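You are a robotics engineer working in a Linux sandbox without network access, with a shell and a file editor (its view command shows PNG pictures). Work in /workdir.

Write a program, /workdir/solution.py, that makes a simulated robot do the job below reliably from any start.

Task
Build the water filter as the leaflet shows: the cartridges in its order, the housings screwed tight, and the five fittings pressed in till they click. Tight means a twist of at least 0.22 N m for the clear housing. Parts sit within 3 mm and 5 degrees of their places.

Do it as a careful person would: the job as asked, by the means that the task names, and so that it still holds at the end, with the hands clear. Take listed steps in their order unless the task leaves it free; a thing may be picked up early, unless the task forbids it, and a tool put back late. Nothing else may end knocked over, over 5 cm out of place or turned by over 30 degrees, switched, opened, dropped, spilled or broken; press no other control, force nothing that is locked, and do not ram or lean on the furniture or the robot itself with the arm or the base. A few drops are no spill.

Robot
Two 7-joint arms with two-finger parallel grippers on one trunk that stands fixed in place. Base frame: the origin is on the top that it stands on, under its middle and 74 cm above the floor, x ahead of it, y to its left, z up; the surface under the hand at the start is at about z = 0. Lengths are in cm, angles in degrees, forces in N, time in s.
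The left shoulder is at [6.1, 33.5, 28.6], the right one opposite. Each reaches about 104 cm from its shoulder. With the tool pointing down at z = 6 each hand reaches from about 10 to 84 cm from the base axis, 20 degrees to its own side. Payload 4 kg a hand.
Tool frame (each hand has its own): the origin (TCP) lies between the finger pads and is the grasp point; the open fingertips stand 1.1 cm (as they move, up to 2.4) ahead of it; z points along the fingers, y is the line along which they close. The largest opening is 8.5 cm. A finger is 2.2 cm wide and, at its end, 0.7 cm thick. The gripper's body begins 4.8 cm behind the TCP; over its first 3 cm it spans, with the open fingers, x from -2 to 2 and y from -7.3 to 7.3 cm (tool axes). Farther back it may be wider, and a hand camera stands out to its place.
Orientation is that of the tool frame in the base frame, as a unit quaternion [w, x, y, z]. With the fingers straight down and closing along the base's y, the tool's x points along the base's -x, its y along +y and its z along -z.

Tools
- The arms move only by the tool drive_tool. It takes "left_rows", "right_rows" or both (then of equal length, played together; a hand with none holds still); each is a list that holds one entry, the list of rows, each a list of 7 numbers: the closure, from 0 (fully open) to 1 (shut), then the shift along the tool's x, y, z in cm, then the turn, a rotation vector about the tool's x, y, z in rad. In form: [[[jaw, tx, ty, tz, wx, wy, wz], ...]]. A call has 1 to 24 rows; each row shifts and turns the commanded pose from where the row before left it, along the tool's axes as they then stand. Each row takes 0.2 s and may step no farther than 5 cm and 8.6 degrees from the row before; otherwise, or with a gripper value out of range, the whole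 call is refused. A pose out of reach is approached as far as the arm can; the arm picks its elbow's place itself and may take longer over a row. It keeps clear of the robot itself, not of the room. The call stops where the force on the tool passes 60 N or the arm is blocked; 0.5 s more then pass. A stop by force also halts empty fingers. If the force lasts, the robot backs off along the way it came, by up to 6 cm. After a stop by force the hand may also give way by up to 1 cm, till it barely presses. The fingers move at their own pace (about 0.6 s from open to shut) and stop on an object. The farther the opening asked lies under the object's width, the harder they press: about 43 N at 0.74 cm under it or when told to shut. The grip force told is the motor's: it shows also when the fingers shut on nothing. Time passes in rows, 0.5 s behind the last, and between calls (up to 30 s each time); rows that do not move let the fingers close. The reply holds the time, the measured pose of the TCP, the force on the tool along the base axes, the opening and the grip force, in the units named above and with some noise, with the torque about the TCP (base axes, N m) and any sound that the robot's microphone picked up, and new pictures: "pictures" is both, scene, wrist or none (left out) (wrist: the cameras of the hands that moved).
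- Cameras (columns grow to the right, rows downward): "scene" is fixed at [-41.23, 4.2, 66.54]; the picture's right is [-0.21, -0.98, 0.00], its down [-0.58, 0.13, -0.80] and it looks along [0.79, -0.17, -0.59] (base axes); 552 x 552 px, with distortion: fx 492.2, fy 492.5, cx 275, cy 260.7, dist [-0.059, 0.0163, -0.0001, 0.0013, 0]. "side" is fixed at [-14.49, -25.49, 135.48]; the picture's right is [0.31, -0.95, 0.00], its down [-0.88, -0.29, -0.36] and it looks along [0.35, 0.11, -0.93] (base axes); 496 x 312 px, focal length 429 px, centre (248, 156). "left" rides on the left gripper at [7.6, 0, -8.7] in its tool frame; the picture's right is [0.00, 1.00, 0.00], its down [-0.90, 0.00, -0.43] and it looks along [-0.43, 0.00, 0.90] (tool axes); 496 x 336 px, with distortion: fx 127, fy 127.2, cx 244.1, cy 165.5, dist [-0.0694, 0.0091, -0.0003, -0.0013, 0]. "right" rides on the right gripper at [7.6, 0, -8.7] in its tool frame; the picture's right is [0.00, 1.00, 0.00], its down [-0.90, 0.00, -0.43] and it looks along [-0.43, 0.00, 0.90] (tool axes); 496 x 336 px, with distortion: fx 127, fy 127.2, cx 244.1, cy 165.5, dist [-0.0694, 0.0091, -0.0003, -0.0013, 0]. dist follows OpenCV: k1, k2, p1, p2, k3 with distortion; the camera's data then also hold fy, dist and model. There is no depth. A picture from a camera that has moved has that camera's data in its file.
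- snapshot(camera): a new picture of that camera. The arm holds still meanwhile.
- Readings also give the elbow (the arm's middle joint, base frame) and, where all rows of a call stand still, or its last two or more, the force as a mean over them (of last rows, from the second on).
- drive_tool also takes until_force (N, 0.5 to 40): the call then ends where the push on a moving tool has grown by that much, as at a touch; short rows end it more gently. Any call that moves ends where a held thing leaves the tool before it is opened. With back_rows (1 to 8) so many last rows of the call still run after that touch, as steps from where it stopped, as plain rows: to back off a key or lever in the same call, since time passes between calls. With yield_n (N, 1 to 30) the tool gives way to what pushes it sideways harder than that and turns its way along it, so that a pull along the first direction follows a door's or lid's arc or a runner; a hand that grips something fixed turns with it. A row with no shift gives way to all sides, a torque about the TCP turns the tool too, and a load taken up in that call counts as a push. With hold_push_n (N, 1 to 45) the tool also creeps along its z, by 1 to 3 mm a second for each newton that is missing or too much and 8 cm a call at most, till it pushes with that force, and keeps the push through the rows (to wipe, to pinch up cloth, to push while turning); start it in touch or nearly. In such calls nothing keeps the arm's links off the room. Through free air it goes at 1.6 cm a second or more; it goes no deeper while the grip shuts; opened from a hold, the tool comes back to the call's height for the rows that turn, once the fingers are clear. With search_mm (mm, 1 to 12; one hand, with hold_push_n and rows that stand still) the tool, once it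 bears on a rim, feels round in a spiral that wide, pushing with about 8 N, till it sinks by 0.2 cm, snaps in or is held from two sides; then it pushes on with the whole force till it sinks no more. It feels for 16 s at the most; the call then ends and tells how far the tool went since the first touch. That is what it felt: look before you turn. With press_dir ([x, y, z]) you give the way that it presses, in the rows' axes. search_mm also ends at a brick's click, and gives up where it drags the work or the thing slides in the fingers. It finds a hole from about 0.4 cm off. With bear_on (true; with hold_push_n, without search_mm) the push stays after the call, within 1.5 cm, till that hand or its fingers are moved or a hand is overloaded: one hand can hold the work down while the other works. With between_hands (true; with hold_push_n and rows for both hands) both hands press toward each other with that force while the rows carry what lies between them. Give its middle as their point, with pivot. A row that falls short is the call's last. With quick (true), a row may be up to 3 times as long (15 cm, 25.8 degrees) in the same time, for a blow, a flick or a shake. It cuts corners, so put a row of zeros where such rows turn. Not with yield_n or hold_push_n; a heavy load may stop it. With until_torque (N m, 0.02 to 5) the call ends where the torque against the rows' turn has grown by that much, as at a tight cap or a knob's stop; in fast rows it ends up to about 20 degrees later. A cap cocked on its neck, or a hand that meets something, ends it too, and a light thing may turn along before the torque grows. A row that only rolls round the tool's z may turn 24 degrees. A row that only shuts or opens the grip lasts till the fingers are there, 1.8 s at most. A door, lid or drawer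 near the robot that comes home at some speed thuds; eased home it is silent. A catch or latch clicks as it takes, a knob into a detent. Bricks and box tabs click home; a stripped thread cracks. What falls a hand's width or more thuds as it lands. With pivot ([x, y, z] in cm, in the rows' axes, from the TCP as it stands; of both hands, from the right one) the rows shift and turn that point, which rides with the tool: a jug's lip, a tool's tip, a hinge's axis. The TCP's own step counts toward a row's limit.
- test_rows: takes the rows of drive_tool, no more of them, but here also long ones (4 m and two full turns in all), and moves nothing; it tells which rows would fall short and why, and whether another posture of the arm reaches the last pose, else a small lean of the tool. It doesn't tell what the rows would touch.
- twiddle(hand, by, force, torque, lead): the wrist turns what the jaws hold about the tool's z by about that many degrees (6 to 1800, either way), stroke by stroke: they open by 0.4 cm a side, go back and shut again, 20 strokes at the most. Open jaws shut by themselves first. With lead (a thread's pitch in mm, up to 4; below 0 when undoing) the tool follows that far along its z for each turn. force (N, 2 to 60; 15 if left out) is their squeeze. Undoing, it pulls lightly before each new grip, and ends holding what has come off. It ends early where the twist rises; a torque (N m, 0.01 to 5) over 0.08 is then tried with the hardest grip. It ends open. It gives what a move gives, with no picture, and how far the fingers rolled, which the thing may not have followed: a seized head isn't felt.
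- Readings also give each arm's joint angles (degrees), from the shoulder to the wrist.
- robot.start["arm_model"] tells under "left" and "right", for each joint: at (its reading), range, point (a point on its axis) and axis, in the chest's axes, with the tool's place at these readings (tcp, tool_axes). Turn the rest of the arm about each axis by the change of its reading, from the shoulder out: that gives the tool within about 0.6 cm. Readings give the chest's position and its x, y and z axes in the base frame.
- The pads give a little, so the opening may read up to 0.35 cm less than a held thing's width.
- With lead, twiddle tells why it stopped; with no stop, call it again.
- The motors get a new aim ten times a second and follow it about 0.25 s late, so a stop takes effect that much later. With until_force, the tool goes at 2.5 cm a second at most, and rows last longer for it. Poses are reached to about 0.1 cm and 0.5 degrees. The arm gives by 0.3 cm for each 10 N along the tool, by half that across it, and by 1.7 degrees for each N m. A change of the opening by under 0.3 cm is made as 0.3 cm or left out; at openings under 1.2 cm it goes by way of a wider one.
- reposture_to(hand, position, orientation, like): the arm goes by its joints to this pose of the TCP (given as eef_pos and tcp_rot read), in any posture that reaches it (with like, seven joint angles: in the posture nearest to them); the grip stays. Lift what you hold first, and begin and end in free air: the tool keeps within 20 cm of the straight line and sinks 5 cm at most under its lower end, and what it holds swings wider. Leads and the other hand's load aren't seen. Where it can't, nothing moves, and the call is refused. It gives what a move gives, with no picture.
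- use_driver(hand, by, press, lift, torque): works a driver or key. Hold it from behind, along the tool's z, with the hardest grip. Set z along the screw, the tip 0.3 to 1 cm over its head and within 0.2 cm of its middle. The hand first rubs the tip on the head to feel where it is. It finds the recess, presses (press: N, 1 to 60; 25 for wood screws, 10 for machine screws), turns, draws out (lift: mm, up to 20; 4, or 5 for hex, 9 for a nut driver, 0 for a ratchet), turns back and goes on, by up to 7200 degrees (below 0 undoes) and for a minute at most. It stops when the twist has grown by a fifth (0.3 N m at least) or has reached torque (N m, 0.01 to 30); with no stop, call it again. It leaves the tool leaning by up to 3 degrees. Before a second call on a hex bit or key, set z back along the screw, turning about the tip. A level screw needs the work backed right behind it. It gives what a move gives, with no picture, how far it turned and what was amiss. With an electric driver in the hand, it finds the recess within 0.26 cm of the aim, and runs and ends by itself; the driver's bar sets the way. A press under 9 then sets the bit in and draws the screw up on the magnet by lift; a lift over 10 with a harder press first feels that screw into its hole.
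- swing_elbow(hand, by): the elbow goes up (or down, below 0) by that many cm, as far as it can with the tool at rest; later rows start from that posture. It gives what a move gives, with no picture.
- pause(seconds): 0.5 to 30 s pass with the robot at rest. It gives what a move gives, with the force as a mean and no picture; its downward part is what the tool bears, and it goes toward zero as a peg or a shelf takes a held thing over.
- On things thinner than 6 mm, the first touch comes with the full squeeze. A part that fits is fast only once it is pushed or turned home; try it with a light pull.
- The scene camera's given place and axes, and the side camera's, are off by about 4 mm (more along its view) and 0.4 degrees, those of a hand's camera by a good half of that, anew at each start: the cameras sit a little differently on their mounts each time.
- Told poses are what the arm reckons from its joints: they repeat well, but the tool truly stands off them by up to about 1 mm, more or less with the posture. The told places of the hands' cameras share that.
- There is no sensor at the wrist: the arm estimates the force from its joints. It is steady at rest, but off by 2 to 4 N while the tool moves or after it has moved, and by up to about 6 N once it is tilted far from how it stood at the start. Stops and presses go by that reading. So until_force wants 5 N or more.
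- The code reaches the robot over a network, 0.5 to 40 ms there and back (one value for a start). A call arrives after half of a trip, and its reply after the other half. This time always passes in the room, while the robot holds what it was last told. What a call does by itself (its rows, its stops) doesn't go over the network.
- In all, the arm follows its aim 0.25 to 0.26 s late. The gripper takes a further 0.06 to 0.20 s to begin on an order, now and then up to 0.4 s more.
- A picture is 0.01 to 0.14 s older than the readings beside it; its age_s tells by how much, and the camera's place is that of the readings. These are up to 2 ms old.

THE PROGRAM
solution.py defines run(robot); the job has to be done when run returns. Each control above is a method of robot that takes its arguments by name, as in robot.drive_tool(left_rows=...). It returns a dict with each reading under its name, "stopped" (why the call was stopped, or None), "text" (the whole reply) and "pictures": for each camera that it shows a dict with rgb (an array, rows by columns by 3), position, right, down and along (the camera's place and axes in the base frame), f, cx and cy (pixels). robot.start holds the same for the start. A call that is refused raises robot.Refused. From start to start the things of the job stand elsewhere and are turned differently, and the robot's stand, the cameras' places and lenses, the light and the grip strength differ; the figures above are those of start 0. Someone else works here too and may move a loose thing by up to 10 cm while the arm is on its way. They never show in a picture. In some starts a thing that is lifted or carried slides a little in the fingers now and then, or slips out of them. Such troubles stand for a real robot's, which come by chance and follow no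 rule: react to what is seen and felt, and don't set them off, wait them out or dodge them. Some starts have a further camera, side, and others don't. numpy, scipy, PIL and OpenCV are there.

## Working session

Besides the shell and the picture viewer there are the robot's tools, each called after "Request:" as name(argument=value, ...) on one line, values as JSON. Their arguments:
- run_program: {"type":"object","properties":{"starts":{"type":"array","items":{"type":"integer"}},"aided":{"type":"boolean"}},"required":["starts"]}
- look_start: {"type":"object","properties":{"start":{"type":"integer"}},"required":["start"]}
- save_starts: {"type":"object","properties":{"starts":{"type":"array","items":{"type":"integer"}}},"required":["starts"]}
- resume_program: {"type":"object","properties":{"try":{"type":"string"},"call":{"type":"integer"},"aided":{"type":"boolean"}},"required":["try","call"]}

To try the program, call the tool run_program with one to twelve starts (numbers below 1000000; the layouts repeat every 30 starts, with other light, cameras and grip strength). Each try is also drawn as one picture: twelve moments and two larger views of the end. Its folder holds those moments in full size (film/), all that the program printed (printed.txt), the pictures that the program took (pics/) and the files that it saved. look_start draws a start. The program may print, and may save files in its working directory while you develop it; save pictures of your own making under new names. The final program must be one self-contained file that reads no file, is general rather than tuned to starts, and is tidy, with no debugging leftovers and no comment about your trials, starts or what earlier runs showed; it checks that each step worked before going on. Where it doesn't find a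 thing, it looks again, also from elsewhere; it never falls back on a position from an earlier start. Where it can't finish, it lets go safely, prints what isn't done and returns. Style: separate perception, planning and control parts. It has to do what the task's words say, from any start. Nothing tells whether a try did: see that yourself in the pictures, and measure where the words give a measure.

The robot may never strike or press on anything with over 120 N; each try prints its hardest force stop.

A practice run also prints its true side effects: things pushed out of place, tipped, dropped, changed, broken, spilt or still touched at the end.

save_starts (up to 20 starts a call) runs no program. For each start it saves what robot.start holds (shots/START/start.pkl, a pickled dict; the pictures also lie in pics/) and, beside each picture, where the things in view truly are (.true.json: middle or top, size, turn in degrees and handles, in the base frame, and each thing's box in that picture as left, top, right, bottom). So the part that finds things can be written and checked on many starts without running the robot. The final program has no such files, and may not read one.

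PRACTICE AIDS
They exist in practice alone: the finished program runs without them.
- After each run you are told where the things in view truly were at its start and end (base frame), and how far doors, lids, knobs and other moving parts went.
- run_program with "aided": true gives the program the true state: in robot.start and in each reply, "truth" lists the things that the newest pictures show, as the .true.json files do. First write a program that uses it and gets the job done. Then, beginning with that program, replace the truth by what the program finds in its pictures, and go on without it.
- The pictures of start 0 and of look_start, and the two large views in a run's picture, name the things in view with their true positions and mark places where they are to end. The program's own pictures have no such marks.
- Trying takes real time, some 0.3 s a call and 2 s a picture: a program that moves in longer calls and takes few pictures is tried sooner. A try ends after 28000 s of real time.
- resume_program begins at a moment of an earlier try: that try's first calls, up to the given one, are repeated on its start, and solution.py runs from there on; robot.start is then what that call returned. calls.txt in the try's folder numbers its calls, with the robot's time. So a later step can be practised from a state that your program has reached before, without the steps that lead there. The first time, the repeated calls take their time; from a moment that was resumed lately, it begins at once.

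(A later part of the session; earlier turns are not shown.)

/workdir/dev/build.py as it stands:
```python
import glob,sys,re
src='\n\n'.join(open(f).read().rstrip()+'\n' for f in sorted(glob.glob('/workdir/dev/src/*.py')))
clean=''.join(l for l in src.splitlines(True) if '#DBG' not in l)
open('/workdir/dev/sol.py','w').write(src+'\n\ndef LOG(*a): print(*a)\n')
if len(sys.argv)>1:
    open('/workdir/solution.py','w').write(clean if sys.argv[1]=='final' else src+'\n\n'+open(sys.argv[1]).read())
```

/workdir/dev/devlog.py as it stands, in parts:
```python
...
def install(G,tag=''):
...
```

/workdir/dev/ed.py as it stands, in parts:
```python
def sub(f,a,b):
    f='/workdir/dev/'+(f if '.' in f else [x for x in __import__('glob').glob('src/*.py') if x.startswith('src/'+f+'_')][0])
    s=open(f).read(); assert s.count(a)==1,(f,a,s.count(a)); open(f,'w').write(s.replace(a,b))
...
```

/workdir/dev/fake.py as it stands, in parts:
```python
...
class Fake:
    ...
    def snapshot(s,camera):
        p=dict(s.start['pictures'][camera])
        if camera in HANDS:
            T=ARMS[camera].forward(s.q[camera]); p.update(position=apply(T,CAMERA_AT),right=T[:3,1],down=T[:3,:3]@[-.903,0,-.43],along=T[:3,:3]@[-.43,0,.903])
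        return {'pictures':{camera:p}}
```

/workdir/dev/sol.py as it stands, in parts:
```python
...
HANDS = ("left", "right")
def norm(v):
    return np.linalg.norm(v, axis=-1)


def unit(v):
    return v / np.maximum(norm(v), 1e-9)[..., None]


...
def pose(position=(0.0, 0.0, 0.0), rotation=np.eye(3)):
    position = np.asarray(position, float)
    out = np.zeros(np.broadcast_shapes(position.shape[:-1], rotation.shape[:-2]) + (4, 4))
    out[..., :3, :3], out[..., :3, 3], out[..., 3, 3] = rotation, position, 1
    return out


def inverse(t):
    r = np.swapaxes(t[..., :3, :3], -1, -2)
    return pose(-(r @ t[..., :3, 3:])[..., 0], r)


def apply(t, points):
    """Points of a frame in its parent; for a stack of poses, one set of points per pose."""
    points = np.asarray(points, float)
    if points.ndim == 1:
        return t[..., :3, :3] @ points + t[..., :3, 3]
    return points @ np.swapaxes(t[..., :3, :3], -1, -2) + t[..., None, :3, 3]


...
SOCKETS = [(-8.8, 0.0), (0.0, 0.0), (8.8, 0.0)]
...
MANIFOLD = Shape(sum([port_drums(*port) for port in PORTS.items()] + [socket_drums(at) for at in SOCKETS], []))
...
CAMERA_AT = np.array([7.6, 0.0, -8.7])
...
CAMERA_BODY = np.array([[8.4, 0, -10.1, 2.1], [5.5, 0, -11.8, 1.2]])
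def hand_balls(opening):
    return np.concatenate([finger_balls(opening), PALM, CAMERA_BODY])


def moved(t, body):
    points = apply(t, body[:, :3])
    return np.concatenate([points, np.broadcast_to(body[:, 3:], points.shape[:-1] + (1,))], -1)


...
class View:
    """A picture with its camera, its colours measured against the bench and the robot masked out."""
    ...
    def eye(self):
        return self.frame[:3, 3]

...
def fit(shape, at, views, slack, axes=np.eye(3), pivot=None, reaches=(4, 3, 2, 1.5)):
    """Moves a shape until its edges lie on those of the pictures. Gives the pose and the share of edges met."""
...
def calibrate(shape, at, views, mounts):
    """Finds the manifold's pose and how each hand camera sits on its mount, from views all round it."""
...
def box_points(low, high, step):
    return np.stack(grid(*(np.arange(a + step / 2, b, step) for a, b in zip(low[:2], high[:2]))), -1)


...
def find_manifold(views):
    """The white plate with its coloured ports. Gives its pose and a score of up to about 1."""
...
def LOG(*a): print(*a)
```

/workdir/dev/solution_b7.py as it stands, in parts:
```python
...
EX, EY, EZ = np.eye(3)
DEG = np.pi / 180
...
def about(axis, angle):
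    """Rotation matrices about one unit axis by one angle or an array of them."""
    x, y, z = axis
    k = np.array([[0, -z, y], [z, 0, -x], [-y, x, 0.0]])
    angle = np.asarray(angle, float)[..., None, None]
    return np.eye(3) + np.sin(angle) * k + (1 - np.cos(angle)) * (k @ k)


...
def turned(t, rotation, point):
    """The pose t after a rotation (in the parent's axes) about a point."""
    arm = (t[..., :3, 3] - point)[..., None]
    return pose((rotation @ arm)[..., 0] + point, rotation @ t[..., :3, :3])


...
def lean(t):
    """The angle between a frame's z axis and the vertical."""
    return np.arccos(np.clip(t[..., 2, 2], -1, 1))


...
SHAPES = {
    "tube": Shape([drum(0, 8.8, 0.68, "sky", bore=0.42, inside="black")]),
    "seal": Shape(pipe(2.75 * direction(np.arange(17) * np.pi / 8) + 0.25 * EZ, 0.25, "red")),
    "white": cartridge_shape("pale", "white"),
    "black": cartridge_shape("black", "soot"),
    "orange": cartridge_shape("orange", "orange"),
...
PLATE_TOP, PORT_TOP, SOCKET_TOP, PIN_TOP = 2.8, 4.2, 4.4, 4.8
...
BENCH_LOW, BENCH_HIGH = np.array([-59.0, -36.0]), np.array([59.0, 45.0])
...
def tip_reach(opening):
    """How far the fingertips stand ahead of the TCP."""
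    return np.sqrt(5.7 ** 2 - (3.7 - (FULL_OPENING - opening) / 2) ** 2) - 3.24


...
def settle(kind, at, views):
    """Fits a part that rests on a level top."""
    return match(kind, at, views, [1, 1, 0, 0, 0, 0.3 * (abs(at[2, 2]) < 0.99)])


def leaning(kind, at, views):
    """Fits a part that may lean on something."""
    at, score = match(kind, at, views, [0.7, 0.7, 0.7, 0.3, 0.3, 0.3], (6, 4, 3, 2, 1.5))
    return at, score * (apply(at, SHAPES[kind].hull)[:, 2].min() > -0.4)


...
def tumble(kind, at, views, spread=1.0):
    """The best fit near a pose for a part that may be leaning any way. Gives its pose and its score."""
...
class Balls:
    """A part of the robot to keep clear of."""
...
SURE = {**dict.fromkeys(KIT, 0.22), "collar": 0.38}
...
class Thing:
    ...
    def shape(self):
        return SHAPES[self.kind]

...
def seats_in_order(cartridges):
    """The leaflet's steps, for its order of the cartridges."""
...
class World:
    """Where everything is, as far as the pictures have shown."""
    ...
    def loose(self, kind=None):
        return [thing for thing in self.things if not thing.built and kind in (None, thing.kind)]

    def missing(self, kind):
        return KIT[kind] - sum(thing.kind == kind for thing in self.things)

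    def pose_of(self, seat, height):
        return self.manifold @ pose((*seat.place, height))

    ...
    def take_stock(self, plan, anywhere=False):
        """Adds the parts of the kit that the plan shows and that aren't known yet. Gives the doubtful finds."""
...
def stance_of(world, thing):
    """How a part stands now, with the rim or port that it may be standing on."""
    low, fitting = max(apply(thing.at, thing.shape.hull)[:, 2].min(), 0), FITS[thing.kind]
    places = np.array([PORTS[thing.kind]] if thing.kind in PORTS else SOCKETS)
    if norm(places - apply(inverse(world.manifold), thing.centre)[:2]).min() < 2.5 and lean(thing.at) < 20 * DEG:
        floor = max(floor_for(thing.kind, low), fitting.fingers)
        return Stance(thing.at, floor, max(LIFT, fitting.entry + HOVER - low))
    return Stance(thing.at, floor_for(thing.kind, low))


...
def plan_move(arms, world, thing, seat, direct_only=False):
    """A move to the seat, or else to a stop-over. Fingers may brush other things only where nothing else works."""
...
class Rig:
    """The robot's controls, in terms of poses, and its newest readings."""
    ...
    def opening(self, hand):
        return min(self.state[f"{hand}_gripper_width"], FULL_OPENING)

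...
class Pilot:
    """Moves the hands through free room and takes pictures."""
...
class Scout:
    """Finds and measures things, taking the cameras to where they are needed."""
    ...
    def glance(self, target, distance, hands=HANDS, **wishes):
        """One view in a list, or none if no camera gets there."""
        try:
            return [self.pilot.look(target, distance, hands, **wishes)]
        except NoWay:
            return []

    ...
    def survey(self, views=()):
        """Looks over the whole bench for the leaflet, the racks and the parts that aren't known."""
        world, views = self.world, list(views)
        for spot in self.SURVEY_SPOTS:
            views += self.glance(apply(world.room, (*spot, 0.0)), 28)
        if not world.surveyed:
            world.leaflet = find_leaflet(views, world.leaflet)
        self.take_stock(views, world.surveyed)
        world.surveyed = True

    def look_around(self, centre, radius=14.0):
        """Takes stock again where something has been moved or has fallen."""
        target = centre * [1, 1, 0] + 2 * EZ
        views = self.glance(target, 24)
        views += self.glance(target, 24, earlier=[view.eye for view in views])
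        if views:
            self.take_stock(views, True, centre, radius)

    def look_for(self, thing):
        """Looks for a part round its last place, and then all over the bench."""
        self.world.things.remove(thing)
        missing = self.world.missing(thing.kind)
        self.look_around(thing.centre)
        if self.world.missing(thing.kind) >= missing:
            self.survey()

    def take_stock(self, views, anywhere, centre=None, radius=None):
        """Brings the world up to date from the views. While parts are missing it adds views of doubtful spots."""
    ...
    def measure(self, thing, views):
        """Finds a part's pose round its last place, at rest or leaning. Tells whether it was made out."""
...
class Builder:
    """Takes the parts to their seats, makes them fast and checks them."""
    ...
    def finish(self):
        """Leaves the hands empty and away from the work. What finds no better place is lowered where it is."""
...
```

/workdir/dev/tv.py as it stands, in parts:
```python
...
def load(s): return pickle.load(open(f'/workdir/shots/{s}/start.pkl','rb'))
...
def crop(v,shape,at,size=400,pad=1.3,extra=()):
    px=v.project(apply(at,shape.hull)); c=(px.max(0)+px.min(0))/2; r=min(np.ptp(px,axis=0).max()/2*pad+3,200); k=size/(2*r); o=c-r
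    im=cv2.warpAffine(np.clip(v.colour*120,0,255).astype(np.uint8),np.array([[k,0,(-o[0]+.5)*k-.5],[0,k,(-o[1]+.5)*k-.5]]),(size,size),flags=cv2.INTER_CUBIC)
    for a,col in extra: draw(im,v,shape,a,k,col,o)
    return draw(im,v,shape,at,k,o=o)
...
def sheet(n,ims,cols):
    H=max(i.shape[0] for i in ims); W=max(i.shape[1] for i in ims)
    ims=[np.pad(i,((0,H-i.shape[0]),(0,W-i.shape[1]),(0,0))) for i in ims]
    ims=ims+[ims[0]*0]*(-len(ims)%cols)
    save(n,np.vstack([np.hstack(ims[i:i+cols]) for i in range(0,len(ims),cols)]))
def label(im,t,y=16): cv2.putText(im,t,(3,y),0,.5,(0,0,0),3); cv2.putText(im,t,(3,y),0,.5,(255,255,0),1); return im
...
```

```bash
cd /workdir/dev; cat tv.py; python3 build.py; cat > t89.py <<'E'
from tv import *
from sol import *
import time,glob,json,os
from PIL import Image
D='/workdir/runs/041_start89/pics'
def pic(n):
    f=sorted(glob.glob(f'{D}/{n:03d}_*.png'))[0]
    p=json.load(open(f[:-4]+'.json')); p['rgb']=np.array(Image.open(f).convert('RGB')); return p,f.split('_')[-1][:-4]
spots=box_points((10,-50),(70,40),2.5); bench=np.c_[spots,np.zeros(len(spots))]
def view(n,mounts={}):
    p,h=pic(n)
    ax=np.array([p['right'],p['down'],p['along']]).T; cam=pose(p['position'],Rotation.from_matrix(ax).as_matrix())
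    local=pose(CAMERA_AT,np.array([[0,1,0],[-.903,0,-.43],[-.43,0,.903]]).T)
    tool=cam@inverse(local)
    v=View(p,moved(tool,hand_balls(8.5 if n<60 else 2.5))[:-len(CAMERA_BODY)],bench,h); v.frame=v.told@mounts.get(h,np.eye(4)); return v
if __name__=='__main__':
    vs=[view(n) for n in (4,6,9,11,15,18,21,26)]
    at,s=find_manifold(vs); print(at,s)
    at=fit(MANIFOLD,at,vs,[1,1,0,0,0,.05],reaches=(6,4))[0]
    mounts={h:np.eye(4) for h in HANDS}; at=calibrate(MANIFOLD,at,vs,mounts); print(at)
    pickle.dump((at,mounts),open('t89.pkl','wb'))
    ns=sorted({int(os.path.basename(f)[:3]) for f in glob.glob(D+'/*.png')})
    for k in range(3):
        c=apply(at,(*SOCKETS[k],4.4)); print(k,c)
        for n in ns[1:]:
            p,h=pic(n); d=c-p['position']
            if norm(d)<21 and unit(d)@np.array(p['along'])>.75: print('  ',n,h,round(norm(d),1),end=';')
        print()
E
time python3 t89.py
```

```text
import pickle,numpy as np,cv2,time,json,glob
import sol
from sol import *
np.set_printoptions(precision=2,suppress=True,linewidth=200)
def load(s): return pickle.load(open(f'/workdir/shots/{s}/start.pkl','rb'))
D0=load(0)
ARMS={h:Arm(D0['arm_model'][h],np.array(D0['chest position'])) for h in HANDS}
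BENCH0=np.c_[box_points((0,-50),(56,50),2.),np.zeros(28*50)]
def toolpose(d,h):
    q=d[h+'_tcp_rot']; return pose(d[h+'_eef_pos'],Rotation.from_quat([*q[1:],q[0]]).as_matrix())
def blockers(d,cam):
    out=[MAST_FOOT,MAST_POLE]
    for h in HANDS:
        q=np.radians(d[h+'_joint angles']); w=min(8.5,d[h+'_gripper_width'])
        hb=hand_balls(w) if h!=cam else np.concatenate([finger_balls(w),PALM])
        out+=[ARMS[h].column,ARMS[h].link_balls(q),moved(toolpose(d,h),hb)]
    return np.concatenate(out)
def startviews(s):
    d=load(s); return {c:View(p,blockers(d,c),BENCH0,c) for c,p in d['pictures'].items()}
def capview(n,cam):
    d=pickle.load(open(f'/workdir/cap/{n}.pkl','rb')); return View(d,blockers(d,cam),BENCH0,cam)
def show(v,k=1,gain=120):
    return np.ascontiguousarray(cv2.resize(np.clip(v.colour*gain,0,255).astype(np.uint8),None,fx=k,fy=k,interpolation=cv2.INTER_CUBIC))
def masked(v,k=1):
    im=show(v,k); m=cv2.resize((v.depth<900).astype(np.uint8),None,fx=3*k,fy=3*k,interpolation=cv2.INTER_NEAREST)[:im.shape[0],:im.shape[1]]>0
    im[m]=im[m]*0.6+np.array([0,90,0]); return im
def draw(im,v,shape,at,k=1,col=(255,255,0),o=(0,0)):
    p=apply(at,shape.edges(apply(inverse(at),v.eye),0.25)[0])
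    for q in (v.project(p[v.sees(p)])-o+.5)*k-.5: cv2.circle(im,(int(round(q[0])),int(round(q[1]))),0 if k<4 else 1,col,-1)
    return im
def crop(v,shape,at,size=400,pad=1.3,extra=()):
    px=v.project(apply(at,shape.hull)); c=(px.max(0)+px.min(0))/2; r=min(np.ptp(px,axis=0).max()/2*pad+3,200); k=size/(2*r); o=c-r
    im=cv2.warpAffine(np.clip(v.colour*120,0,255).astype(np.uint8),np.array([[k,0,(-o[0]+.5)*k-.5],[0,k,(-o[1]+.5)*k-.5]]),(size,size),flags=cv2.INTER_CUBIC)
    for a,col in extra: draw(im,v,shape,a,k,col,o)
    return draw(im,v,shape,at,k,o=o)
def save(n,im): cv2.imwrite(f'/workdir/v/{n}.png',im[:,:,::-1])
def sheet(n,ims,cols):
    H=max(i.shape[0] for i in ims); W=max(i.shape[1] for i in ims)
    ims=[np.pad(i,((0,H-i.shape[0]),(0,W-i.shape[1]),(0,0))) for i in ims]
    ims=ims+[ims[0]*0]*(-len(ims)%cols)
    save(n,np.vstack([np.hstack(ims[i:i+cols]) for i in range(0,len(ims),cols)]))
def label(im,t,y=16): cv2.putText(im,t,(3,y),0,.5,(0,0,0),3); cv2.putText(im,t,(3,y),0,.5,(255,255,0),1); return im
def truth(s):
    th={}
    for f in glob.glob(f'/workdir/shots/{s%30}/pics/*.true.json'):
        for t in json.load(open(f))['things']: th[(t['name'],tuple(t['centre']))]=t
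    return list(th.values())
def mounted(n,cam,mount):
    v=capview(n,cam); v.frame=v.told@mount; return v
def around(v,c,r,size=460):
    px=v.project(np.array(c,float)); rr=r*v.scale(np.array(c,float)); k=size/(2*rr); o=px-rr
    return cv2.warpAffine(np.clip(v.colour*120,0,255).astype(np.uint8),np.array([[k,0,(-o[0]+.5)*k-.5],[0,k,(-o[1]+.5)*k-.5]]),(size,size),flags=cv2.INTER_CUBIC)
def runview(run,i,mounts=None):
    d=pickle.load(open(f'/workdir/runs/{run}/views/{i:03d}.pkl','rb'))
    v=View(d['picture'],blockers(d['state'],d['camera']),d['bench'].astype(float),d['camera']); v.state=d['state']; v.n=i; v.call=d['call']
    v.frame=v.told@(d['mount'] if mounts is None else mounts.get(d['camera'],np.eye(4))); return v
def runviews(run): return [runview(run,i) for i in range(len(glob.glob(f'/workdir/runs/{run}/views/*.pkl')))]
def ortho(views,at,z=0,low=(-62,-38),high=(62,48),cell=.2):
    xs,ys=np.meshgrid(np.arange(low[0],high[0],cell),np.arange(high[1],low[1],-cell)); P=apply(at,np.stack([xs,ys,xs*0+z],-1).reshape(-1,3))
    tot=0;W=0
    for v in views:
        px=v.project(P); l=P-v.eye; w=(v.sees(P,px)*(v.scale(P)*l[:,2]/norm(l))**2)**2; tot=tot+sample(v.colour,px)*w[:,None]; W=W+w
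    return np.ascontiguousarray(np.clip(tot/(W[:,None]+1e-3)*120,0,255).astype(np.uint8).reshape(xs.shape+(3,)))
def overlay(w,vs,z=1.2,cell=.14,low=(-62,-38),high=(62,36)):
    im=ortho(vs,w.room,z,low,high,cell); back=inverse(w.room)
    def px(p): p=apply(back,p); return np.c_[(p[:,0]-low[0])/cell,(high[1]-p[:,1])/cell].astype(np.int32)
    for n,a in w.racks.items():
        q=px(apply(a,RACKS[n]*np.array([[-.5,-.5,0],[.5,-.5,0],[.5,.5,0],[-.5,.5,0]]))); cv2.polylines(im,[q],True,(0,255,255),1); cv2.putText(im,n,tuple(q[0]),0,.4,(0,255,255))
    cv2.polylines(im,[px(apply(w.leaflet,np.array([[-21,4,0],[-21,0,0],[21,0,0],[21,4,0.]])))],False,(0,255,0),1)
    for t in w.things:
        q=px(apply(t.at,t.shape.hull)); cv2.polylines(im,[cv2.convexHull(q)],True,(255,255,0),1); cv2.putText(im,t.kind[:4],tuple(q.max(0)),0,.4,(255,255,0))
    return im
[[ 0.    1.    0.   28.36]
 [-1.    0.    0.    1.95]
 [ 0.   -0.    1.    0.  ]
 [ 0.    0.    0.    1.  ]] 1.0446412563323975
[[ 0.    1.    0.   28.34]
 [-1.    0.    0.    1.97]
 [ 0.   -0.    1.   -0.  ]
 [ 0.    0.    0.    1.  ]]
0 [28.3  10.77  4.4 ]
   15 right 20.6;   56 left 20.6;   68 left 16.4;   70 left 16.4;   72 left 15.8;   99 left 20.2;   113 left 20.3;   115 left 15.8;   128 left 16.6;   137 left 18.2;   140 left 19.9;   206 left 18.4;   209 left 21.0;   248 left 20.7;   269 left 18.9;   272 left 20.2;   318 left 18.3;   361 right 19.5;   403 left 17.7;   405 left 17.4;   408 left 18.5;   447 left 18.4;   490 right 19.6;   531 right 17.9;   533 right 19.3;   615 right 18.1;   617 right 20.3;   659 right 18.4;   700 right 19.5;   739 right 19.6;   779 right 19.5;   821 right 20.2;   823 right 19.6;   860 right 19.6;
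1 [28.34  1.97  4.4 ]
   11 left 20.9;   21 right 20.6;   68 left 18.3;   70 left 19.9;   72 left 21.0;   115 left 14.6;   128 left 16.4;   137 left 19.3;   140 left 17.0;   206 left 16.5;   209 left 16.3;   211 left 15.7;   235 left 20.1;   248 left 20.2;   250 left 15.7;   269 left 19.4;   272 left 20.2;   318 left 19.8;   405 left 18.7;   408 left 20.3;   447 left 19.9;   490 right 20.4;   531 right 17.2;   533 right 18.4;   574 right 17.2;   576 right 20.8;   615 right 17.3;   617 right 19.5;   657 right 17.4;   659 right 20.2;   900 right 19.4;
2 [28.37 -6.83  4.4 ]
   6 left 21.0;   115 left 18.2;   140 left 18.4;   211 left 13.6;   235 left 19.1;   250 left 15.8;   303 right 19.5;   390 right 19.4;   433 right 19.5;   518 right 18.1;   560 right 19.5;   574 right 17.9;   603 right 17.9;   644 right 19.4;   657 right 19.2;   686 right 18.0;   725 right 18.1;   808 right 17.9;
real	0m6.161s
user	0m5.837s
sys	0m0.172s
```

```bash
cd /workdir/dev; cat > t89b.py <<'E'
from t89 import *
at,mounts=pickle.load(open('t89.pkl','rb'))
S=SHAPES['seal']; ims=[]
for k,ns in ((0,(137,140)),(0,(206,248)),(0,(403,531)),(0,(405,615)),(0,(68,72)),(1,(209,211)),(1,(250,574)),(2,(211,250))):
    vs=[view(n,mounts) for n in ns]
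    m=fit(MANIFOLD,at,vs,[.5,.5,0,0,0,.02],reaches=(5,3,1.5))[0]
    top=m@pose((*SOCKETS[k],SOCKET_TOP)); t0=time.time()
    a,s=tumble('seal',top,vs)
    home=m@pose((*SOCKETS[k],PLATE_TOP))
    apart=cdist(apply(home,S.hull),apply(a,S.hull)).min(1).max()
    print(k,ns,'score %.2f apart %.2f lean %.0f'%(s,apart,np.degrees(lean(a))),apply(inverse(top),apply(a,S.middle))+[0,0,4.4],'seated %.2f'%leaning('seal',home,vs)[1],'settle',[round(settle('seal',a,[v])[1],2) for v in vs],round(time.time()-t0,1))
    ims+=[label(crop(v,S,a,240,1.5),str(n)) for v,n in zip(vs,ns)]
    if ns==(137,140): pickle.dump((m,a),open('t89b.pkl','wb'))
sheet('a',ims,4)
E
python3 t89b.py
```

```text
0 (137, 140) score 0.64 apart 2.60 lean 21 [ 1.24 -0.43  4.16] seated 0.26 settle [np.float64(0.66), np.float64(0.64)] 1.9
0 (206, 248) score 0.55 apart 2.70 lean 23 [ 1.24 -0.45  4.19] seated 0.21 settle [np.float64(0.42), np.float64(0.66)] 1.9
0 (403, 531) score 0.59 apart 2.60 lean 22 [ 1.21 -0.39  4.09] seated 0.30 settle [np.float64(0.64), np.float64(0.71)] 2.0
0 (405, 615) score 0.66 apart 2.56 lean 21 [ 1.22 -0.42  4.18] seated 0.23 settle [np.float64(0.72), np.float64(0.76)] 2.0
0 (68, 72) score 0.15 apart 3.77 lean 66 [-0.09 -0.69  5.2 ] seated 0.02 settle [np.float64(0.0), np.float64(0.42)] 2.0
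1 (209, 211) score 0.20 apart 4.02 lean 3 [-0.04  0.12  6.92] seated 0.01 settle [np.float64(0.02), np.float64(0.51)] 1.9
1 (250, 574) score 0.29 apart 1.71 lean 23 [-0.03  0.16  3.64] seated 0.28 settle [np.float64(0.25), np.float64(0.42)] 1.9
2 (211, 250) score 0.02 apart 4.81 lean 17 [-1.46 -2.18  6.62] seated 0.00 settle [np.float64(0.02), np.float64(0.02)] 1.9
```

View /workdir/v/a.png

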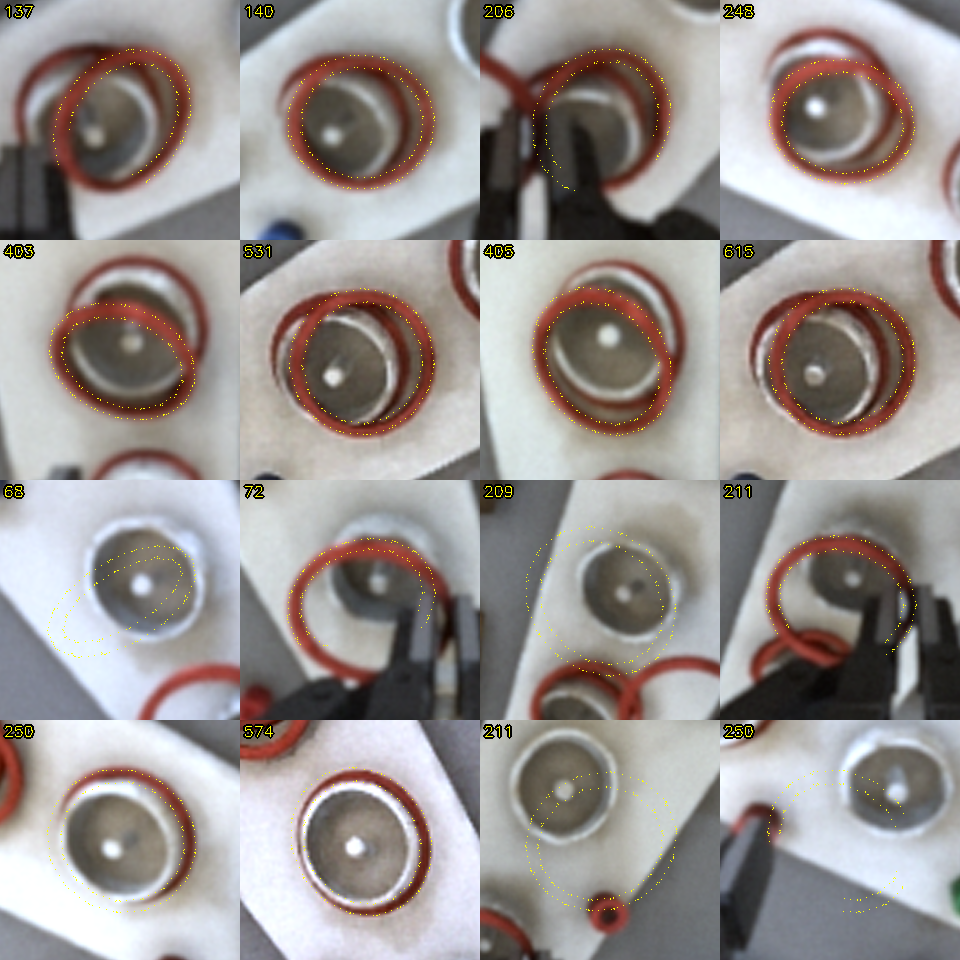

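```bash
cd /workdir/dev; cat ed.py; cat > e1.py <<'E'
from ed import *
sub('i','''        self.take_stock(views, world.surveyed)
        world.surveyed = True
''','''        self.take_stock(views, world.surveyed)
        if world.surveyed:
            self.search_sockets()
        world.surveyed = True

    def search_sockets(self):
        """Looks closely at the sockets for a missing seal, which may have fallen across the rim of one."""
        world = self.world
        for place in SOCKETS:
            top = world.manifold @ pose((*place, SOCKET_TOP))
            if world.missing("seal") and all(norm(ring.centre - top[:3, 3]) > 4 for ring in world.loose("seal")):
                views = self.glance(top[:3, 3], 17)
                views += self.glance(top[:3, 3], 17, earlier=[view.eye for view in views])
                at, score = tumble("seal", top, views) if len(views) > 1 else (top, 0.0)
                LOG(f"    on socket {place} {score:.2f} off {(at - top)[:3, 3]}")  #DBG
                if score > 2 * SURE["seal"] and norm((at - top)[:2, 3]) > 0.5:
                    world.things.append(Thing("seal", at))
''')
E
PYTHONPATH=. python3 e1.py; python3 build.py; cat > t89c.py <<'E'
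from t89 import *
import fake
at,mounts=pickle.load(open('t89.pkl','rb')); m,a=pickle.load(open('t89b.pkl','rb'))
r=fake.Fake(29); rig=Rig(r)
w=World(m,Balls(np.concatenate([arm.column for arm in rig.arms.values()]))); w.surveyed=True
seats=seats_in_order(['white','black','orange'])
for k in (0,1):
    seats[k].thing=Thing('seal',w.pose_of(seats[k],PLATE_TOP),built=True); w.things.append(seats[k].thing)
t=Thing('seal',a); w.things.append(t)
pilot=Pilot(rig,w); sc=Scout(rig,pilot,w)
for ns in ((137,),(140,),(248,),(405,),(615,),(137,140),(403,405,531),(248,615,617)):
    t.at=a; ok=sc.measure(t,[view(n,mounts) for n in ns]); print(ns,ok,t.centre-apply(a,t.shape.middle),np.degrees(lean(t.at)))
for dl in (0,-3,3):
    ax=unit(np.cross(EZ,a[:3,2])); t.at=turned(a,about(ax,dl*DEG),apply(a,t.shape.middle))
    t0=time.time(); mv=plan_move(rig.arms,w,t,seats[2]); st=stance_of(w,t)
    print('lean',np.degrees(lean(t.at)),'floor',st.floor,st.rise,mv and (mv.hand,mv.costs[:4],mv.stopover and mv.stopover.at[:3,3]),time.time()-t0)
    if mv:
        for T in (t.at@mv.tools)[:3]:
            print('   tips',apply(inverse(m),apply(T,tip_reach(.65)*EZ))-[*SOCKETS[0],0],'z',m[:3,:3].T@T[:3,2],'y',m[:3,:3].T@T[:3,1])
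E
python3 t89c.py
```

```text
def sub(f,a,b):
    f='/workdir/dev/'+(f if '.' in f else [x for x in __import__('glob').glob('src/*.py') if x.startswith('src/'+f+'_')][0])
    s=open(f).read(); assert s.count(a)==1,(f,a,s.count(a)); open(f,'w').write(s.replace(a,b))
def between(f,a,b,new):
    f='/workdir/dev/'+[x for x in __import__('glob').glob('src/*.py') if x.startswith('src/'+f+'_')][0]
    s=open(f).read(); assert s.count(a)==1,(a,s.count(a)); i=s.index(a); j=s.index(b,i+1) if b else len(s); open(f,'w').write(s[:i]+new+s[j:])
    locate seal score 0.73 newest 0.66 lean 21 at [28.05  9.55  4.15] moved [ 0.05 -0.02  0.  ]
(137,) True [ 0.05 -0.02  0.  ] 20.954343400692792
    locate seal score 0.71 newest 0.65 lean 21 at [27.97  9.59  4.15] moved [-0.03  0.01  0.  ]
(140,) True [-0.03  0.01  0.  ] 20.954349450506715
    locate seal score 0.71 newest 0.64 lean 21 at [27.96  9.55  4.15] moved [-0.04 -0.03 -0.  ]
(248,) True [-0.04 -0.03 -0.  ] 20.95435097953679
    locate seal score 0.81 newest 0.74 lean 21 at [27.97  9.55  4.15] moved [-0.03 -0.02 -0.  ]
(405,) True [-0.03 -0.02 -0.  ] 20.954352345657803
    locate seal score 0.80 newest 0.72 lean 21 at [27.86  9.59  4.15] moved [-0.14  0.01  0.  ]
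(615,) True [-0.14  0.01  0.  ] 20.954339442633607
    leaning 0.63 lean 21 
    locate seal score 0.70 newest 0.64 lean 21 at [28.    9.57  4.16] moved [ 0. -0.  0.]
(137, 140) True [ 0. -0.  0.] 21.050306098698346
    leaning 0.63 lean 22 
    locate seal score 0.68 newest 0.55 lean 22 at [27.95  9.54  4.12] moved [-0.05 -0.04 -0.03]
(403, 405, 531) True [-0.05 -0.04 -0.03] 21.985971020839916
    leaning 0.64 lean 22 
    locate seal score 0.69 newest 0.72 lean 22 at [27.89  9.52  4.26] moved [-0.11 -0.05  0.1 ]
(248, 615, 617) True [-0.11 -0.05  0.1 ] 21.657467581549344
lean 20.954346115668375 floor 2.927387052211536 4.5 ('left', array([15.39, 15.4 , 16.51, 17.49]), None) 0.04124140739440918
   tips [0.51 2.09 4.79] z [-0.15  0.24 -0.96] y [-0.46  0.84  0.28]
   tips [-1.04 -1.73  4.8 ] z [-0.28 -0.07 -0.96] y [-0.92 -0.28  0.29]
   tips [ 3.79 -0.23  3.29] z [-0.28 -0.07 -0.96] y [ 0.92  0.28 -0.29]
lean 17.954346115669654 floor 4.550000000000001 4.5 None 0.3020792007446289
lean 23.95434611566741 floor 2.7972317863849625 4.5 ('left', array([15.32, 15.73, 16.97, 16.99]), None) 0.04282951354980469
   tips [0.55 2.08 4.87] z [-0.2   0.26 -0.95] y [-0.44  0.84  0.32]
   tips [-1.01 -1.75  4.89] z [-0.32 -0.05 -0.94] y [-0.9  -0.29  0.32]
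   tips [1.21 2.17 4.85] z [ 0.02  0.25 -0.97] y [-0.22  0.95  0.24]
```

```bash
cd /workdir/dev; cat x_job.py; cat build.py; sed -n 1,57p src/g_rig.py; sed -n 100,122p /workdir/runs/041_start89/calls.txt
```

```text
import sys; sys.path.insert(0,'/workdir/dev')
import devlog
_run=run
def run(robot):
    devlog.job(globals(),robot,_run)
import glob,sys,re
src='\n\n'.join(open(f).read().rstrip()+'\n' for f in sorted(glob.glob('/workdir/dev/src/*.py')))
clean=''.join(l for l in src.splitlines(True) if '#DBG' not in l)
open('/workdir/dev/sol.py','w').write(src+'\n\ndef LOG(*a): print(*a)\n')
if len(sys.argv)>1:
    open('/workdir/solution.py','w').write(clean if sys.argv[1]=='final' else src+'\n\n'+open(sys.argv[1]).read())
# ======================================================================================
# Control: the robot
# ======================================================================================

class Trouble(Exception):
    """A step that didn't go as planned."""


class NoWay(Trouble):
    """There is no free path or no room for a hand."""


class Lost(Trouble):
    """A part isn't where it was thought to be."""


class Rig:
    """The robot's controls, in terms of poses, and its newest readings."""

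    def __init__(self, robot):
        self.robot, self.state = robot, dict(robot.start)
        self.arms = {h: Arm(robot.start["arm_model"][h], np.array(robot.start["chest position"])) for h in HANDS}
        self.asked = {h: FULL_OPENING for h in HANDS}
        self.mounts = {h: np.eye(4) for h in HANDS}
        self.clicks = 0
        self.bench = np.c_[box_points((0, -50), (56, 50), 2.0), np.zeros(28 * 50)]

    def call(self, control, **arguments):
        try:
            reply = getattr(self.robot, control)(**arguments)
        except self.robot.Refused as refusal:
            raise Trouble(f"{control} was refused: {refusal}")
        self.state.update(reply)
        self.clicks += any(line.startswith("heard") and ("snap" in line or "click" in line)
                           for line in reply.get("text", "").splitlines())
        return reply

    def tool(self, hand):
        w, *xyz = self.state[f"{hand}_tcp_rot"]
        return pose(self.state[f"{hand}_eef_pos"], Rotation.from_quat([*xyz, w]).as_matrix())

    def joints(self, hand):
        return np.radians(self.state[f"{hand}_joint angles"])

    def opening(self, hand):
        return min(self.state[f"{hand}_gripper_width"], FULL_OPENING)

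    def force(self, hand):
        return np.array(self.state[f"{hand}_force"])

    def twist(self, hand):
        return self.state[f"{hand}_wrist_torque"][2]

    def body(self, hand):
        return np.concatenate([self.arms[hand].link_balls(self.joints(hand)),
                               moved(self.tool(hand), hand_balls(self.opening(hand)))])

100 155.4 s snapshot
101 156.3 s drive_tool
102 158.1 s drive_tool
103 159.6 s drive_tool
104 161.1 s drive_tool
105 162.2 s drive_tool
106 163.5 s drive_tool
107 165.9 s drive_tool
108 165.9 s snapshot
109 167.2 s drive_tool
110 168.1 s drive_tool
111 168.9 s drive_tool
112 168.9 s snapshot
113 170.3 s drive_tool
114 170.3 s snapshot
115 174.1 s drive_tool
116 174.1 s snapshot
117 177.2 s drive_tool
118 177.3 s snapshot
119 182.2 s drive_tool
120 182.2 s snapshot
121 184.2 s drive_tool
122 184.2 s snapshot
```

```bash
cd /workdir/dev; cat /workdir/runs/041_start86/printed.txt; sed -n 895,908p /workdir/runs/041_start86/calls.txt; grep -n "def job" -A45 devlog.py; grep -n "WALL" src/*.py; grep -n "def link_gap" -A12 src/e_motion.py; grep -n "def follow" -A32 src/c_robot.py; grep -l "blocked" /workdir/runs/0[34]*/printed.txt
```

```text
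the collar of socket 2: the grip missed
the collar of socket 2: the part is no longer where it was
the plug: the part slipped as it was lifted
the connector: the right arm was stopped on its way: stopped in row 6 (right hand): the arm was blocked (upper arm on something outside); the commanded pose is now the measured one
the tap: the fingers met something
the tap: the fingers met something
the tap: the fingers met something
the tap: the fingers met something
the tap: the fingers met something
the tap: there is no place to put it down
The filter is built.
895 1497.0 s drive_tool
896 1499.3 s drive_tool
897 1501.7 s drive_tool
898 1505.0 s drive_tool
899 1507.3 s drive_tool
900 1509.4 s drive_tool
901 1511.3 s drive_tool
902 1513.8 s swing_elbow
903 1515.6 s drive_tool
904 1515.6 s snapshot
905 1517.0 s drive_tool
906 1517.1 s snapshot
907 1521.1 s drive_tool
908 1521.1 s snapshot
53:def job(G,robot,run):
54-    """runs the job with logs and checkpoints; resumes from the checkpoint that matches robot.start"""
55-    import glob,json,traceback,builtins
56-    S=install(G); L=G['LOG']; opts=json.load(open('/workdir/dev/opts.json')); opts.update(opts.get(os.getcwd().split('start')[-1].split('_')[0],{}))
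57-    G['print']=lambda *a:(L('PRINT',*a),builtins.print(f"[{S['n']}]",*a) if opts.get('loud') or str(a[0]).startswith(('Stop','The f')) else None)
58-    os.makedirs('ckpt',exist_ok=True); B=G['Builder']; inst=B.install; seats_in_order=G['seats_in_order']; box={}
59-    def sio(order): box['seats']=seats_in_order(order); return box['seats']
60-    G['seats_in_order']=sio
61-    class Enough(Exception): pass
62-    def install_(self,seat):
63-        k=box['seats'].index(seat); self.rig.call('pause',seconds=0.5); st=self.rig.state
64-        pickle.dump(pack(self.world,box['seats'],self.rig,S['n']),open(f"ckpt/{k:02d}_{st['t']:.1f}_{st['left_eef_pos'][0]:.1f}.pkl",'wb'))
65-        L(f"SEAT {k} {seat.name} call {S['n']} t {st['t']:.0f} cpu {time.process_time():.0f}")
66-        if k>=opts.get('stop',99): raise Enough()
67-        if k not in opts.get('skip',[]) and not (k<15 and k%3 in box.setdefault('dead',set())):
68-            self.ROUNDS=opts.get('rounds',self.ROUNDS)
69-            inst(self,seat)
70-            if not seat.done:
71-                G['print']('GAVE UP',seat.name)
72-                if seat.thing is None and opts.get('goon'):
73-                    if 3<=k<15: box['dead'].add(k%3)
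74-                    self.clear_up(); seat.thing=0
75-                    for s in box['seats']:
76-                        pass
77-        else: seat.thing=0
78-    B.install=install_
79-    fin=B.finish
80-    def finish_(self):
81-        import numpy as np
82-        try:
83-            self.clear_up(); w=self.world; sc=self.scout; L('FINAL LOOK')
84-            for k in (19,16):
85-                s=box['seats'][k]
86-                if s.done:
87-                    vs=sc.pair(w.pose_of(s,6.0)[:3,3],13); sc.track_manifold(vs); h=w.pose_of(s,3.0)
88-                    at=G['facing'](s.kind,h,vs); f=G['FACES'][s.kind]
89-                    L(f"FINAL {s.kind} {np.degrees(G['wrap'](f*G['heading']((G['inverse'](h)@at)[:3,0]))/f):.1f}")
90-            s=box['seats'][18]
91-            if s.done:
92-                vs=sc.pair(G['apply'](w.pose_of(s,3.0),(2.2,0,13)),9); sc.track_manifold(vs); h=w.pose_of(s,3.0)
93-                at,q=G['best_of'](G['scored'](G['SPOUT'],h@G['spun'](a*G['DEG']),vs,[0.02,0.02,0.1,0.02,0.02,0.2],pivot=h[:3,3]) for a in (-10,-5,0,5,10))
94-                L(f"FINAL tap {np.degrees(G['heading']((G['inverse'](h)@at)[:3,0])):.1f} score {q:.2f}")
95-        except Exception: L(traceback.format_exc())
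96-        fin(self)
97-    B.finish=finish_
98-    try:
src/b_models.py:254:WALL_BACK, WALL_RIGHT = 45.0, 63.5
src/f_world.py:104:        return [Block(self.room, (-200, WALL_BACK, -1), (200, 200, 200)),
src/f_world.py:105:                Block(self.room, (WALL_RIGHT, -200, -1), (200, 200, 200))]
70:def link_gap(arm, solids, q):
71-    """The room round the arm's links; its column counts from the forearm on, its upper arm for the hand."""
72-    links, hand = arm.link_balls(q), moved(arm.forward(q), PALM[-9:])
73-    gap = np.minimum(gaps(solids, links[..., 2:, :]).min(-1), gaps([Balls(arm.column)], links[..., 7:, :]).min(-1))
74-    line = hand[..., :, None, :] - links[..., None, 1:5, :] * [1, 1, 1, -1]
75-    return np.minimum(gap, (norm(line[..., :3]) - line[..., 3]).min((-1, -2)))
76-
77-
78-def turned_over(q):
79-    """How far the wrist or the shoulder has gone over to its other side, from 0 to 1."""
80-    return np.maximum(ramp(np.abs(q[..., 4]), 100 * DEG, 140 * DEG),
81-                      ramp(np.abs(q[..., 2]), 60 * DEG, 100 * DEG) * ramp(-q[..., 1], -5 * DEG, 5 * DEG))
82-
103:    def follow(self, q, target, rounds=2):
104-        """The joints that reach the target with the least motion, as the robot picks them, and the miss."""
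105-        for _ in range(rounds):
106-            points, axes, tool = self._chain(q)
107-            e = target[..., :3, :3] @ np.swapaxes(tool[..., :3, :3], -1, -2)
108-            error = np.concatenate([(target - tool)[..., :3, 3] / 30,
109-                                    (e[..., [2, 0, 1], [1, 2, 0]] - e[..., [1, 2, 0], [2, 0, 1]]) / 2], -1)
110-            jt = np.concatenate([np.cross(axes, tool[..., None, :3, 3] - points) / 30, axes], -1)
111-            gram = np.swapaxes(jt, -1, -2) @ jt + 1e-3 * np.eye(6)
112-            q = q + (jt @ np.linalg.solve(gram, error[..., None]))[..., 0]
113-        return q, norm(error) * 30
114-
115-    def wrist(self, tool):
116-        return tool[..., :3, 3] - self.hand * tool[..., :3, 2]
117-
118-    def _elbow_axes(self, wrist):
119-        line = unit(wrist - self.shoulder)
120-        up = unit(EZ - line * line[..., 2:])
121-        return line, up, np.cross(up, line)
122-
123-    def swivel(self, q):
124-        """How far the elbow is swung from its highest place about the line from shoulder to wrist."""
125-        points = self._chain(q)[0]
126-        _, up, side = self._elbow_axes(points[..., 5, :])
127-        elbow = points[..., 3, :] - self.shoulder
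128-        return np.arctan2(dot(elbow, side), dot(elbow, up))
129-
130-    def solve(self, tool, swivel, back_shoulder=False, back_wrist=False):
131-        """Joints for a tool pose and a swivel, good to a degree or two."""
132-        def angles(m, flip):
133-            a = np.stack([np.arctan2(m[..., 1, 2], m[..., 0, 2]), np.arccos(np.clip(m[..., 2, 2], -1, 1)),
134-                          np.arctan2(m[..., 2, 1], -m[..., 2, 0])], -1)
135-            return a * [1, -1, 1] + [np.pi, 0, np.pi] if flip else a
/workdir/runs/041_start86/printed.txt
```

```bash
cd /workdir/dev; cat > e2.py <<'E'
from ed import *
sub('fg','''    if norm(places - apply(inverse(world.manifold), thing.centre)[:2]).min() < 2.5 and lean(thing.at) < 20 * DEG:
''','''    aside = norm(places - apply(inverse(world.manifold), thing.centre)[:2]).min()
    if aside < (0.8 if thing.kind == "seal" else 2.5) and lean(thing.at) < 20 * DEG:
''')
E
PYTHONPATH=. python3 e2.py; sed -n 98,125p devlog.py; cat > x_res.py <<'E'
import pickle, traceback
def LOG(*a): print(*a)
def run(robot):
    np.set_printoptions(precision=2,suppress=True,linewidth=200)
    if robot.start['t'] > 1000:
        print({k:v for k,v in robot.start.items() if k not in ('pictures','arm_model')})
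        pickle.dump({k:v for k,v in robot.start.items() if k!='pictures'},open('state.pkl','wb'))
        for c in ('scene','side'):
            try: robot.snapshot(camera=c)
            except Exception as e: print(e)
        return
    rig = Rig(robot)
    at, mounts = pickle.load(open('/workdir/dev/t89.pkl','rb'))
    rig.mounts.update(mounts)
    for h in HANDS: rig.asked[h] = rig.opening(h)
    world = World(at, Balls(np.concatenate([arm.column for arm in rig.arms.values()])))
    pilot = Pilot(rig, world); scout = Scout(rig, pilot, world); builder = Builder(rig, pilot, scout, world)
    spots = box_points(BENCH_LOW, BENCH_HIGH - [0, 20], 2.5)
    rig.bench = apply(world.room, np.c_[spots, np.zeros(len(spots))])
    seats = seats_in_order(['white','black','orange'])
    seats[0].thing = Thing('seal', world.pose_of(seats[0], PLATE_TOP), built=True); world.things.append(seats[0].thing)
    scout.survey()
    print([(t.kind, t.centre) for t in world.things if t.kind=='seal'])
    scout.search_sockets()
    print([(t.kind, t.centre) for t in world.things if t.kind=='seal'])
    builder.current = world.loose('seal')[-1]
    builder.ROUNDS = 5
    builder.install(seats[1]); print(seats[1].done)
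    builder.install(seats[2]); print(seats[2].done)
    builder.finish()
E
python3 build.py x_res.py; python3 t89c.py | tail -12
```

```text
    try:
        if robot.start['t']<1: return run(robot)
        st=robot.start; f=sorted(glob.glob(opts.get('ckpt') or f"/workdir/runs/*/ckpt/*_{st['t']:.1f}_{st['left_eef_pos'][0]:.1f}.pkl"))[0]
        c=pickle.load(open(f,'rb')); S['n']=c['n']; L('resumed',f)
        robot.start.update({k:c['state'][k] for k in('arm_model','chest position')})
        rig=G['Rig'](robot); rig.mounts,rig.bench,rig.asked,rig.clicks=c['mounts'],c['bench'],c['asked'],c['clicks']
        world,seats=unpack(G,c); box['seats']=seats; pilot=G['Pilot'](rig,world); scout=G['Scout'](rig,pilot,world); b=B(rig,pilot,scout,world)
        k0=int(os.path.basename(f)[:2]); exec(opts.get('hack',''),G,locals())
        for seat in seats[k0:]: b.install(seat)
        G['print']('The filter is built (resumed)')
    except Enough: pass
    except Exception: L(traceback.format_exc()); builtins.print(traceback.format_exc()[-700:])
lean 20.954346115668375 floor 2.927387052211536 4.5 ('left', array([15.39, 15.4 , 16.51, 17.49]), None) 0.04278445243835449
   tips [0.51 2.09 4.79] z [-0.15  0.24 -0.96] y [-0.46  0.84  0.28]
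   tips [-1.04 -1.73  4.8 ] z [-0.28 -0.07 -0.96] y [-0.92 -0.28  0.29]
   tips [ 3.79 -0.23  3.29] z [-0.28 -0.07 -0.96] y [ 0.92  0.28 -0.29]
lean 17.954346115669654 floor 3.0604675960603593 4.5 ('left', array([15.75, 17.88, 18.14, 20.07]), None) 0.03718852996826172
   tips [ 3.83 -0.25  3.42] z [-0.23 -0.09 -0.97] y [ 0.93  0.28 -0.25]
   tips [ 3.88 -0.21  3.64] z [-0.17 -0.28 -0.94] y [ 0.93  0.28 -0.25]
   tips [3.27 1.33 4.  ] z [-0.45  0.45 -0.77] y [ 0.84  0.52 -0.19]
lean 23.95434611566741 floor 2.7972317863849625 4.5 ('left', array([15.32, 15.73, 16.97, 16.99]), None) 0.04281210899353027
   tips [0.55 2.08 4.87] z [-0.2   0.26 -0.95] y [-0.44  0.84  0.32]
   tips [-1.01 -1.75  4.89] z [-0.32 -0.05 -0.94] y [-0.9  -0.29  0.32]
   tips [1.21 2.17 4.85] z [ 0.02  0.25 -0.97] y [-0.22  0.95  0.24]
```

```bash
cd /workdir/dev; python3 - <<'E'
s=open('x_res.py').read()
s=s.replace("    rig = Rig(robot)\n","    d=pickle.load(open('/workdir/shots/29/start.pkl','rb')); print([k for k in d if k not in robot.start])\n    if 'left_eef_pos' not in robot.start: robot.start.update(robot.pause(seconds=0.5))\n    for k in ('arm_model','chest position'): robot.start.setdefault(k,d[k])\n    rig = Rig(robot)\n")
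open('x_res.py','w').write(s)
E
python3 build.py x_res.py; python3 -m py_compile ../solution.py && echo ok; ls /workdir/runs | tail -14
```

```text
ok
040_start82
040_start83
041_start84
041_start85
041_start86
041_start87
041_start88
041_start89
041_start90
041_start91
041_start92
041_start93
041_start94
041_start95
```

Request:
resume_program(try="041_start89", call=123)

```text
start 89: the program ran to its end; ended at 403 s after 172 calls; force stops 0; side effects: none; picture: runs/042_start89/film.png
truly, at the start (base frame, cm): red seal middle [37.9, 32.2, 1.9], turned -85.0 degrees; core tube middle [15.2, 28.6, 5.6], turned -93.0 degrees; white cartridge middle [23.5, 38.6, 3.6], turned -124.0 degrees; grey collar middle [56.0, -25.2, 0.6], turned -37.0 degrees; red seal middle [38.7, 23.3, 1.9], turned -85.0 degrees; core tube middle [20.4, 28.3, 5.6], turned -93.0 degrees; black cartridge middle [5.9, 15.9, 3.6], turned 152.0 degrees; grey collar middle [8.8, 6.1, 0.6], turned 153.0 degrees; red seal middle [39.5, 14.3, 1.9], turned -85.0 degrees; core tube middle [25.6, 28.0, 5.6], turned -93.0 degrees; orange cartridge middle [48.1, 36.5, 3.6], turned 131.0 degrees; grey collar middle [46.0, -36.6, 0.6], turned -45.0 degrees; clear housing middle [32.6, -46.2, 2.9], turned 157.0 degrees; clear housing middle [4.8, -16.9, 2.9], turned 66.0 degrees; clear housing middle [21.5, -33.1, 2.9], turned 60.0 degrees; pressure gauge middle [13.7, -17.2, 1.8], turned 148.0 degrees
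truly, at the end (base frame, cm): red seal middle [28.3, 2.0, 3.1], turned -51.0 degrees; core tube middle [15.2, 28.6, 5.6], turned -93.0 degrees; white cartridge middle [23.5, 38.6, 3.6], turned -124.0 degrees; grey collar middle [56.0, -25.2, 0.6], turned -37.0 degrees; red seal middle [28.4, -6.8, 3.1], turned 146.0 degrees; core tube middle [20.4, 28.3, 5.6], turned -93.0 degrees; black cartridge middle [5.9, 15.9, 3.6], turned 152.0 degrees; grey collar middle [8.8, 6.1, 0.6], turned 153.0 degrees; red seal middle [28.4, 10.8, 3.1], turned -45.0 degrees; core tube middle [25.6, 28.0, 5.6], turned -93.0 degrees; orange cartridge middle [48.1, 36.5, 3.6], turned 131.0 degrees; grey collar middle [46.0, -36.6, 0.6], turned -45.0 degrees; clear housing middle [32.6, -46.2, 2.9], turned 157.0 degrees; clear housing middle [4.8, -16.9, 2.9], turned 66.0 degrees; clear housing middle [21.5, -33.1, 2.9], turned 60.0 degrees; pressure gauge middle [13.7, -17.2, 1.8], turned 148.0 degrees
0.  ] lean 0.0
True
    locate seal score 0.72 newest 0.65 lean 0 at [39.02 22.17  1.85] moved [0.23 0.01 0.  ]
    leaning 0.69 lean 1 
    locate seal score 0.69 newest 0.61 lean 0 at [39.03 22.13  1.85] moved [ 0.01 -0.04  0.  ]
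    take seal left cost 7.4 pitch 0 width 0.65 open 2.2 via None
    grasp width 0.68 of 0.65 error [0.05 0.08 0.08] force [-0.1  0.6  3.2] grip 57.1
the seal of socket 3: the left arm was stopped on its way: stopped in row 9 (left hand): the held thing left the tool; the commanded pose is now the measured one
    manifold support 0.61 moved [-0.05  0.05] -0.09
    locate seal score 0.23 newest 0.20 lean 0 at [30.38  5.66  3.05] moved [-0.13  0.27 -0.  ]
    leaning 0.74 lean 21 TAKEN
    locate seal score 0.74 newest 0.70 lean 21 at [30.59  5.57  4.18] moved [ 0.2  -0.09  1.13]
    leaning 0.71 lean 21 
    locate seal score 0.77 newest 0.68 lean 21 at [30.58  5.58  4.16] moved [-0.01  0.01 -0.02]
    take seal left cost 5.8 pitch 0 width 0.65 open 2.2 via None
    grasp width 0.65 of 0.65 error [-0.01 -0.02  0.36] force [1.1 0.  1.7] grip 56.7
    in hand 0.00 free 0.00 change [-0.  0.  0.] pitch 0.0 width 0.65
    manifold support 0.64 moved [ 0.03 -0.06] 0.13
    in hand 0.00 free 0.00 change [-0. -0.  0.] pitch 0.0 width 0.65
    manifold support 0.64 moved [0. 0.] 0.00
    mouth support 0.77 off axis [-0.02 -0.  ] singles [0.03 0.05]0.85 [-0.02 -0.02]0.83 [ 0.01 -0.07]0.85
    lined up [-0.01  0.03  5.2 ] lean 0.2
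    entered False [ 0.02 -0.01  4.98] force [-0.6 -0.5  2.1]
    down [ 0.01 -0.02  4.85] force [-1.   0.1  0.6] tips 4.51
    press push 0 off [-0.02 -0.04  1.27] w 5.21 clicks 0
    press push 2 off [-0.01 -0.02  1.13] w 5.21 clicks 0
    press push 7 off [-0.01 -0.02  1.12] w 5.21 clicks 0
    press push 10 off [-0.02 -0.02  0.81] w 5.21 clicks 0
    press push 9 off [ 0.03 -0.05  0.55] w 5.24 clicks 0
    press push 10 off [ 0.01 -0.05  0.3 ] w 5.24 clicks 0
    press push 8 off [-0.   -0.03 -0.  ] w 5.24 clicks 0
    press push 13 off [-0.   -0.03 -0.03] w 5.24 clicks 0
    manifold support 0.63 moved [-0.03  0.03] -0.13
    press push 0 off [-0.   -0.01  0.01] w 5.21 clicks 0
    press push 6 off [ 0.02 -0.03 -0.01] w 5.24 clicks 0
    press push 9 off [ 0.02 -0.04 -0.03] w 5.24 clicks 0
    press push 16 off [ 0.1  -0.1  -0.05] w 5.32 clicks 0
    manifold support 0.67 moved [ 0.08 -0.03] 0.16
    manifold support 0.71 moved [-0. -0.] -0.01
    inspect seal score 0.55 off [ 0.07 -0.   -0.  ] lean 0.0
True
```

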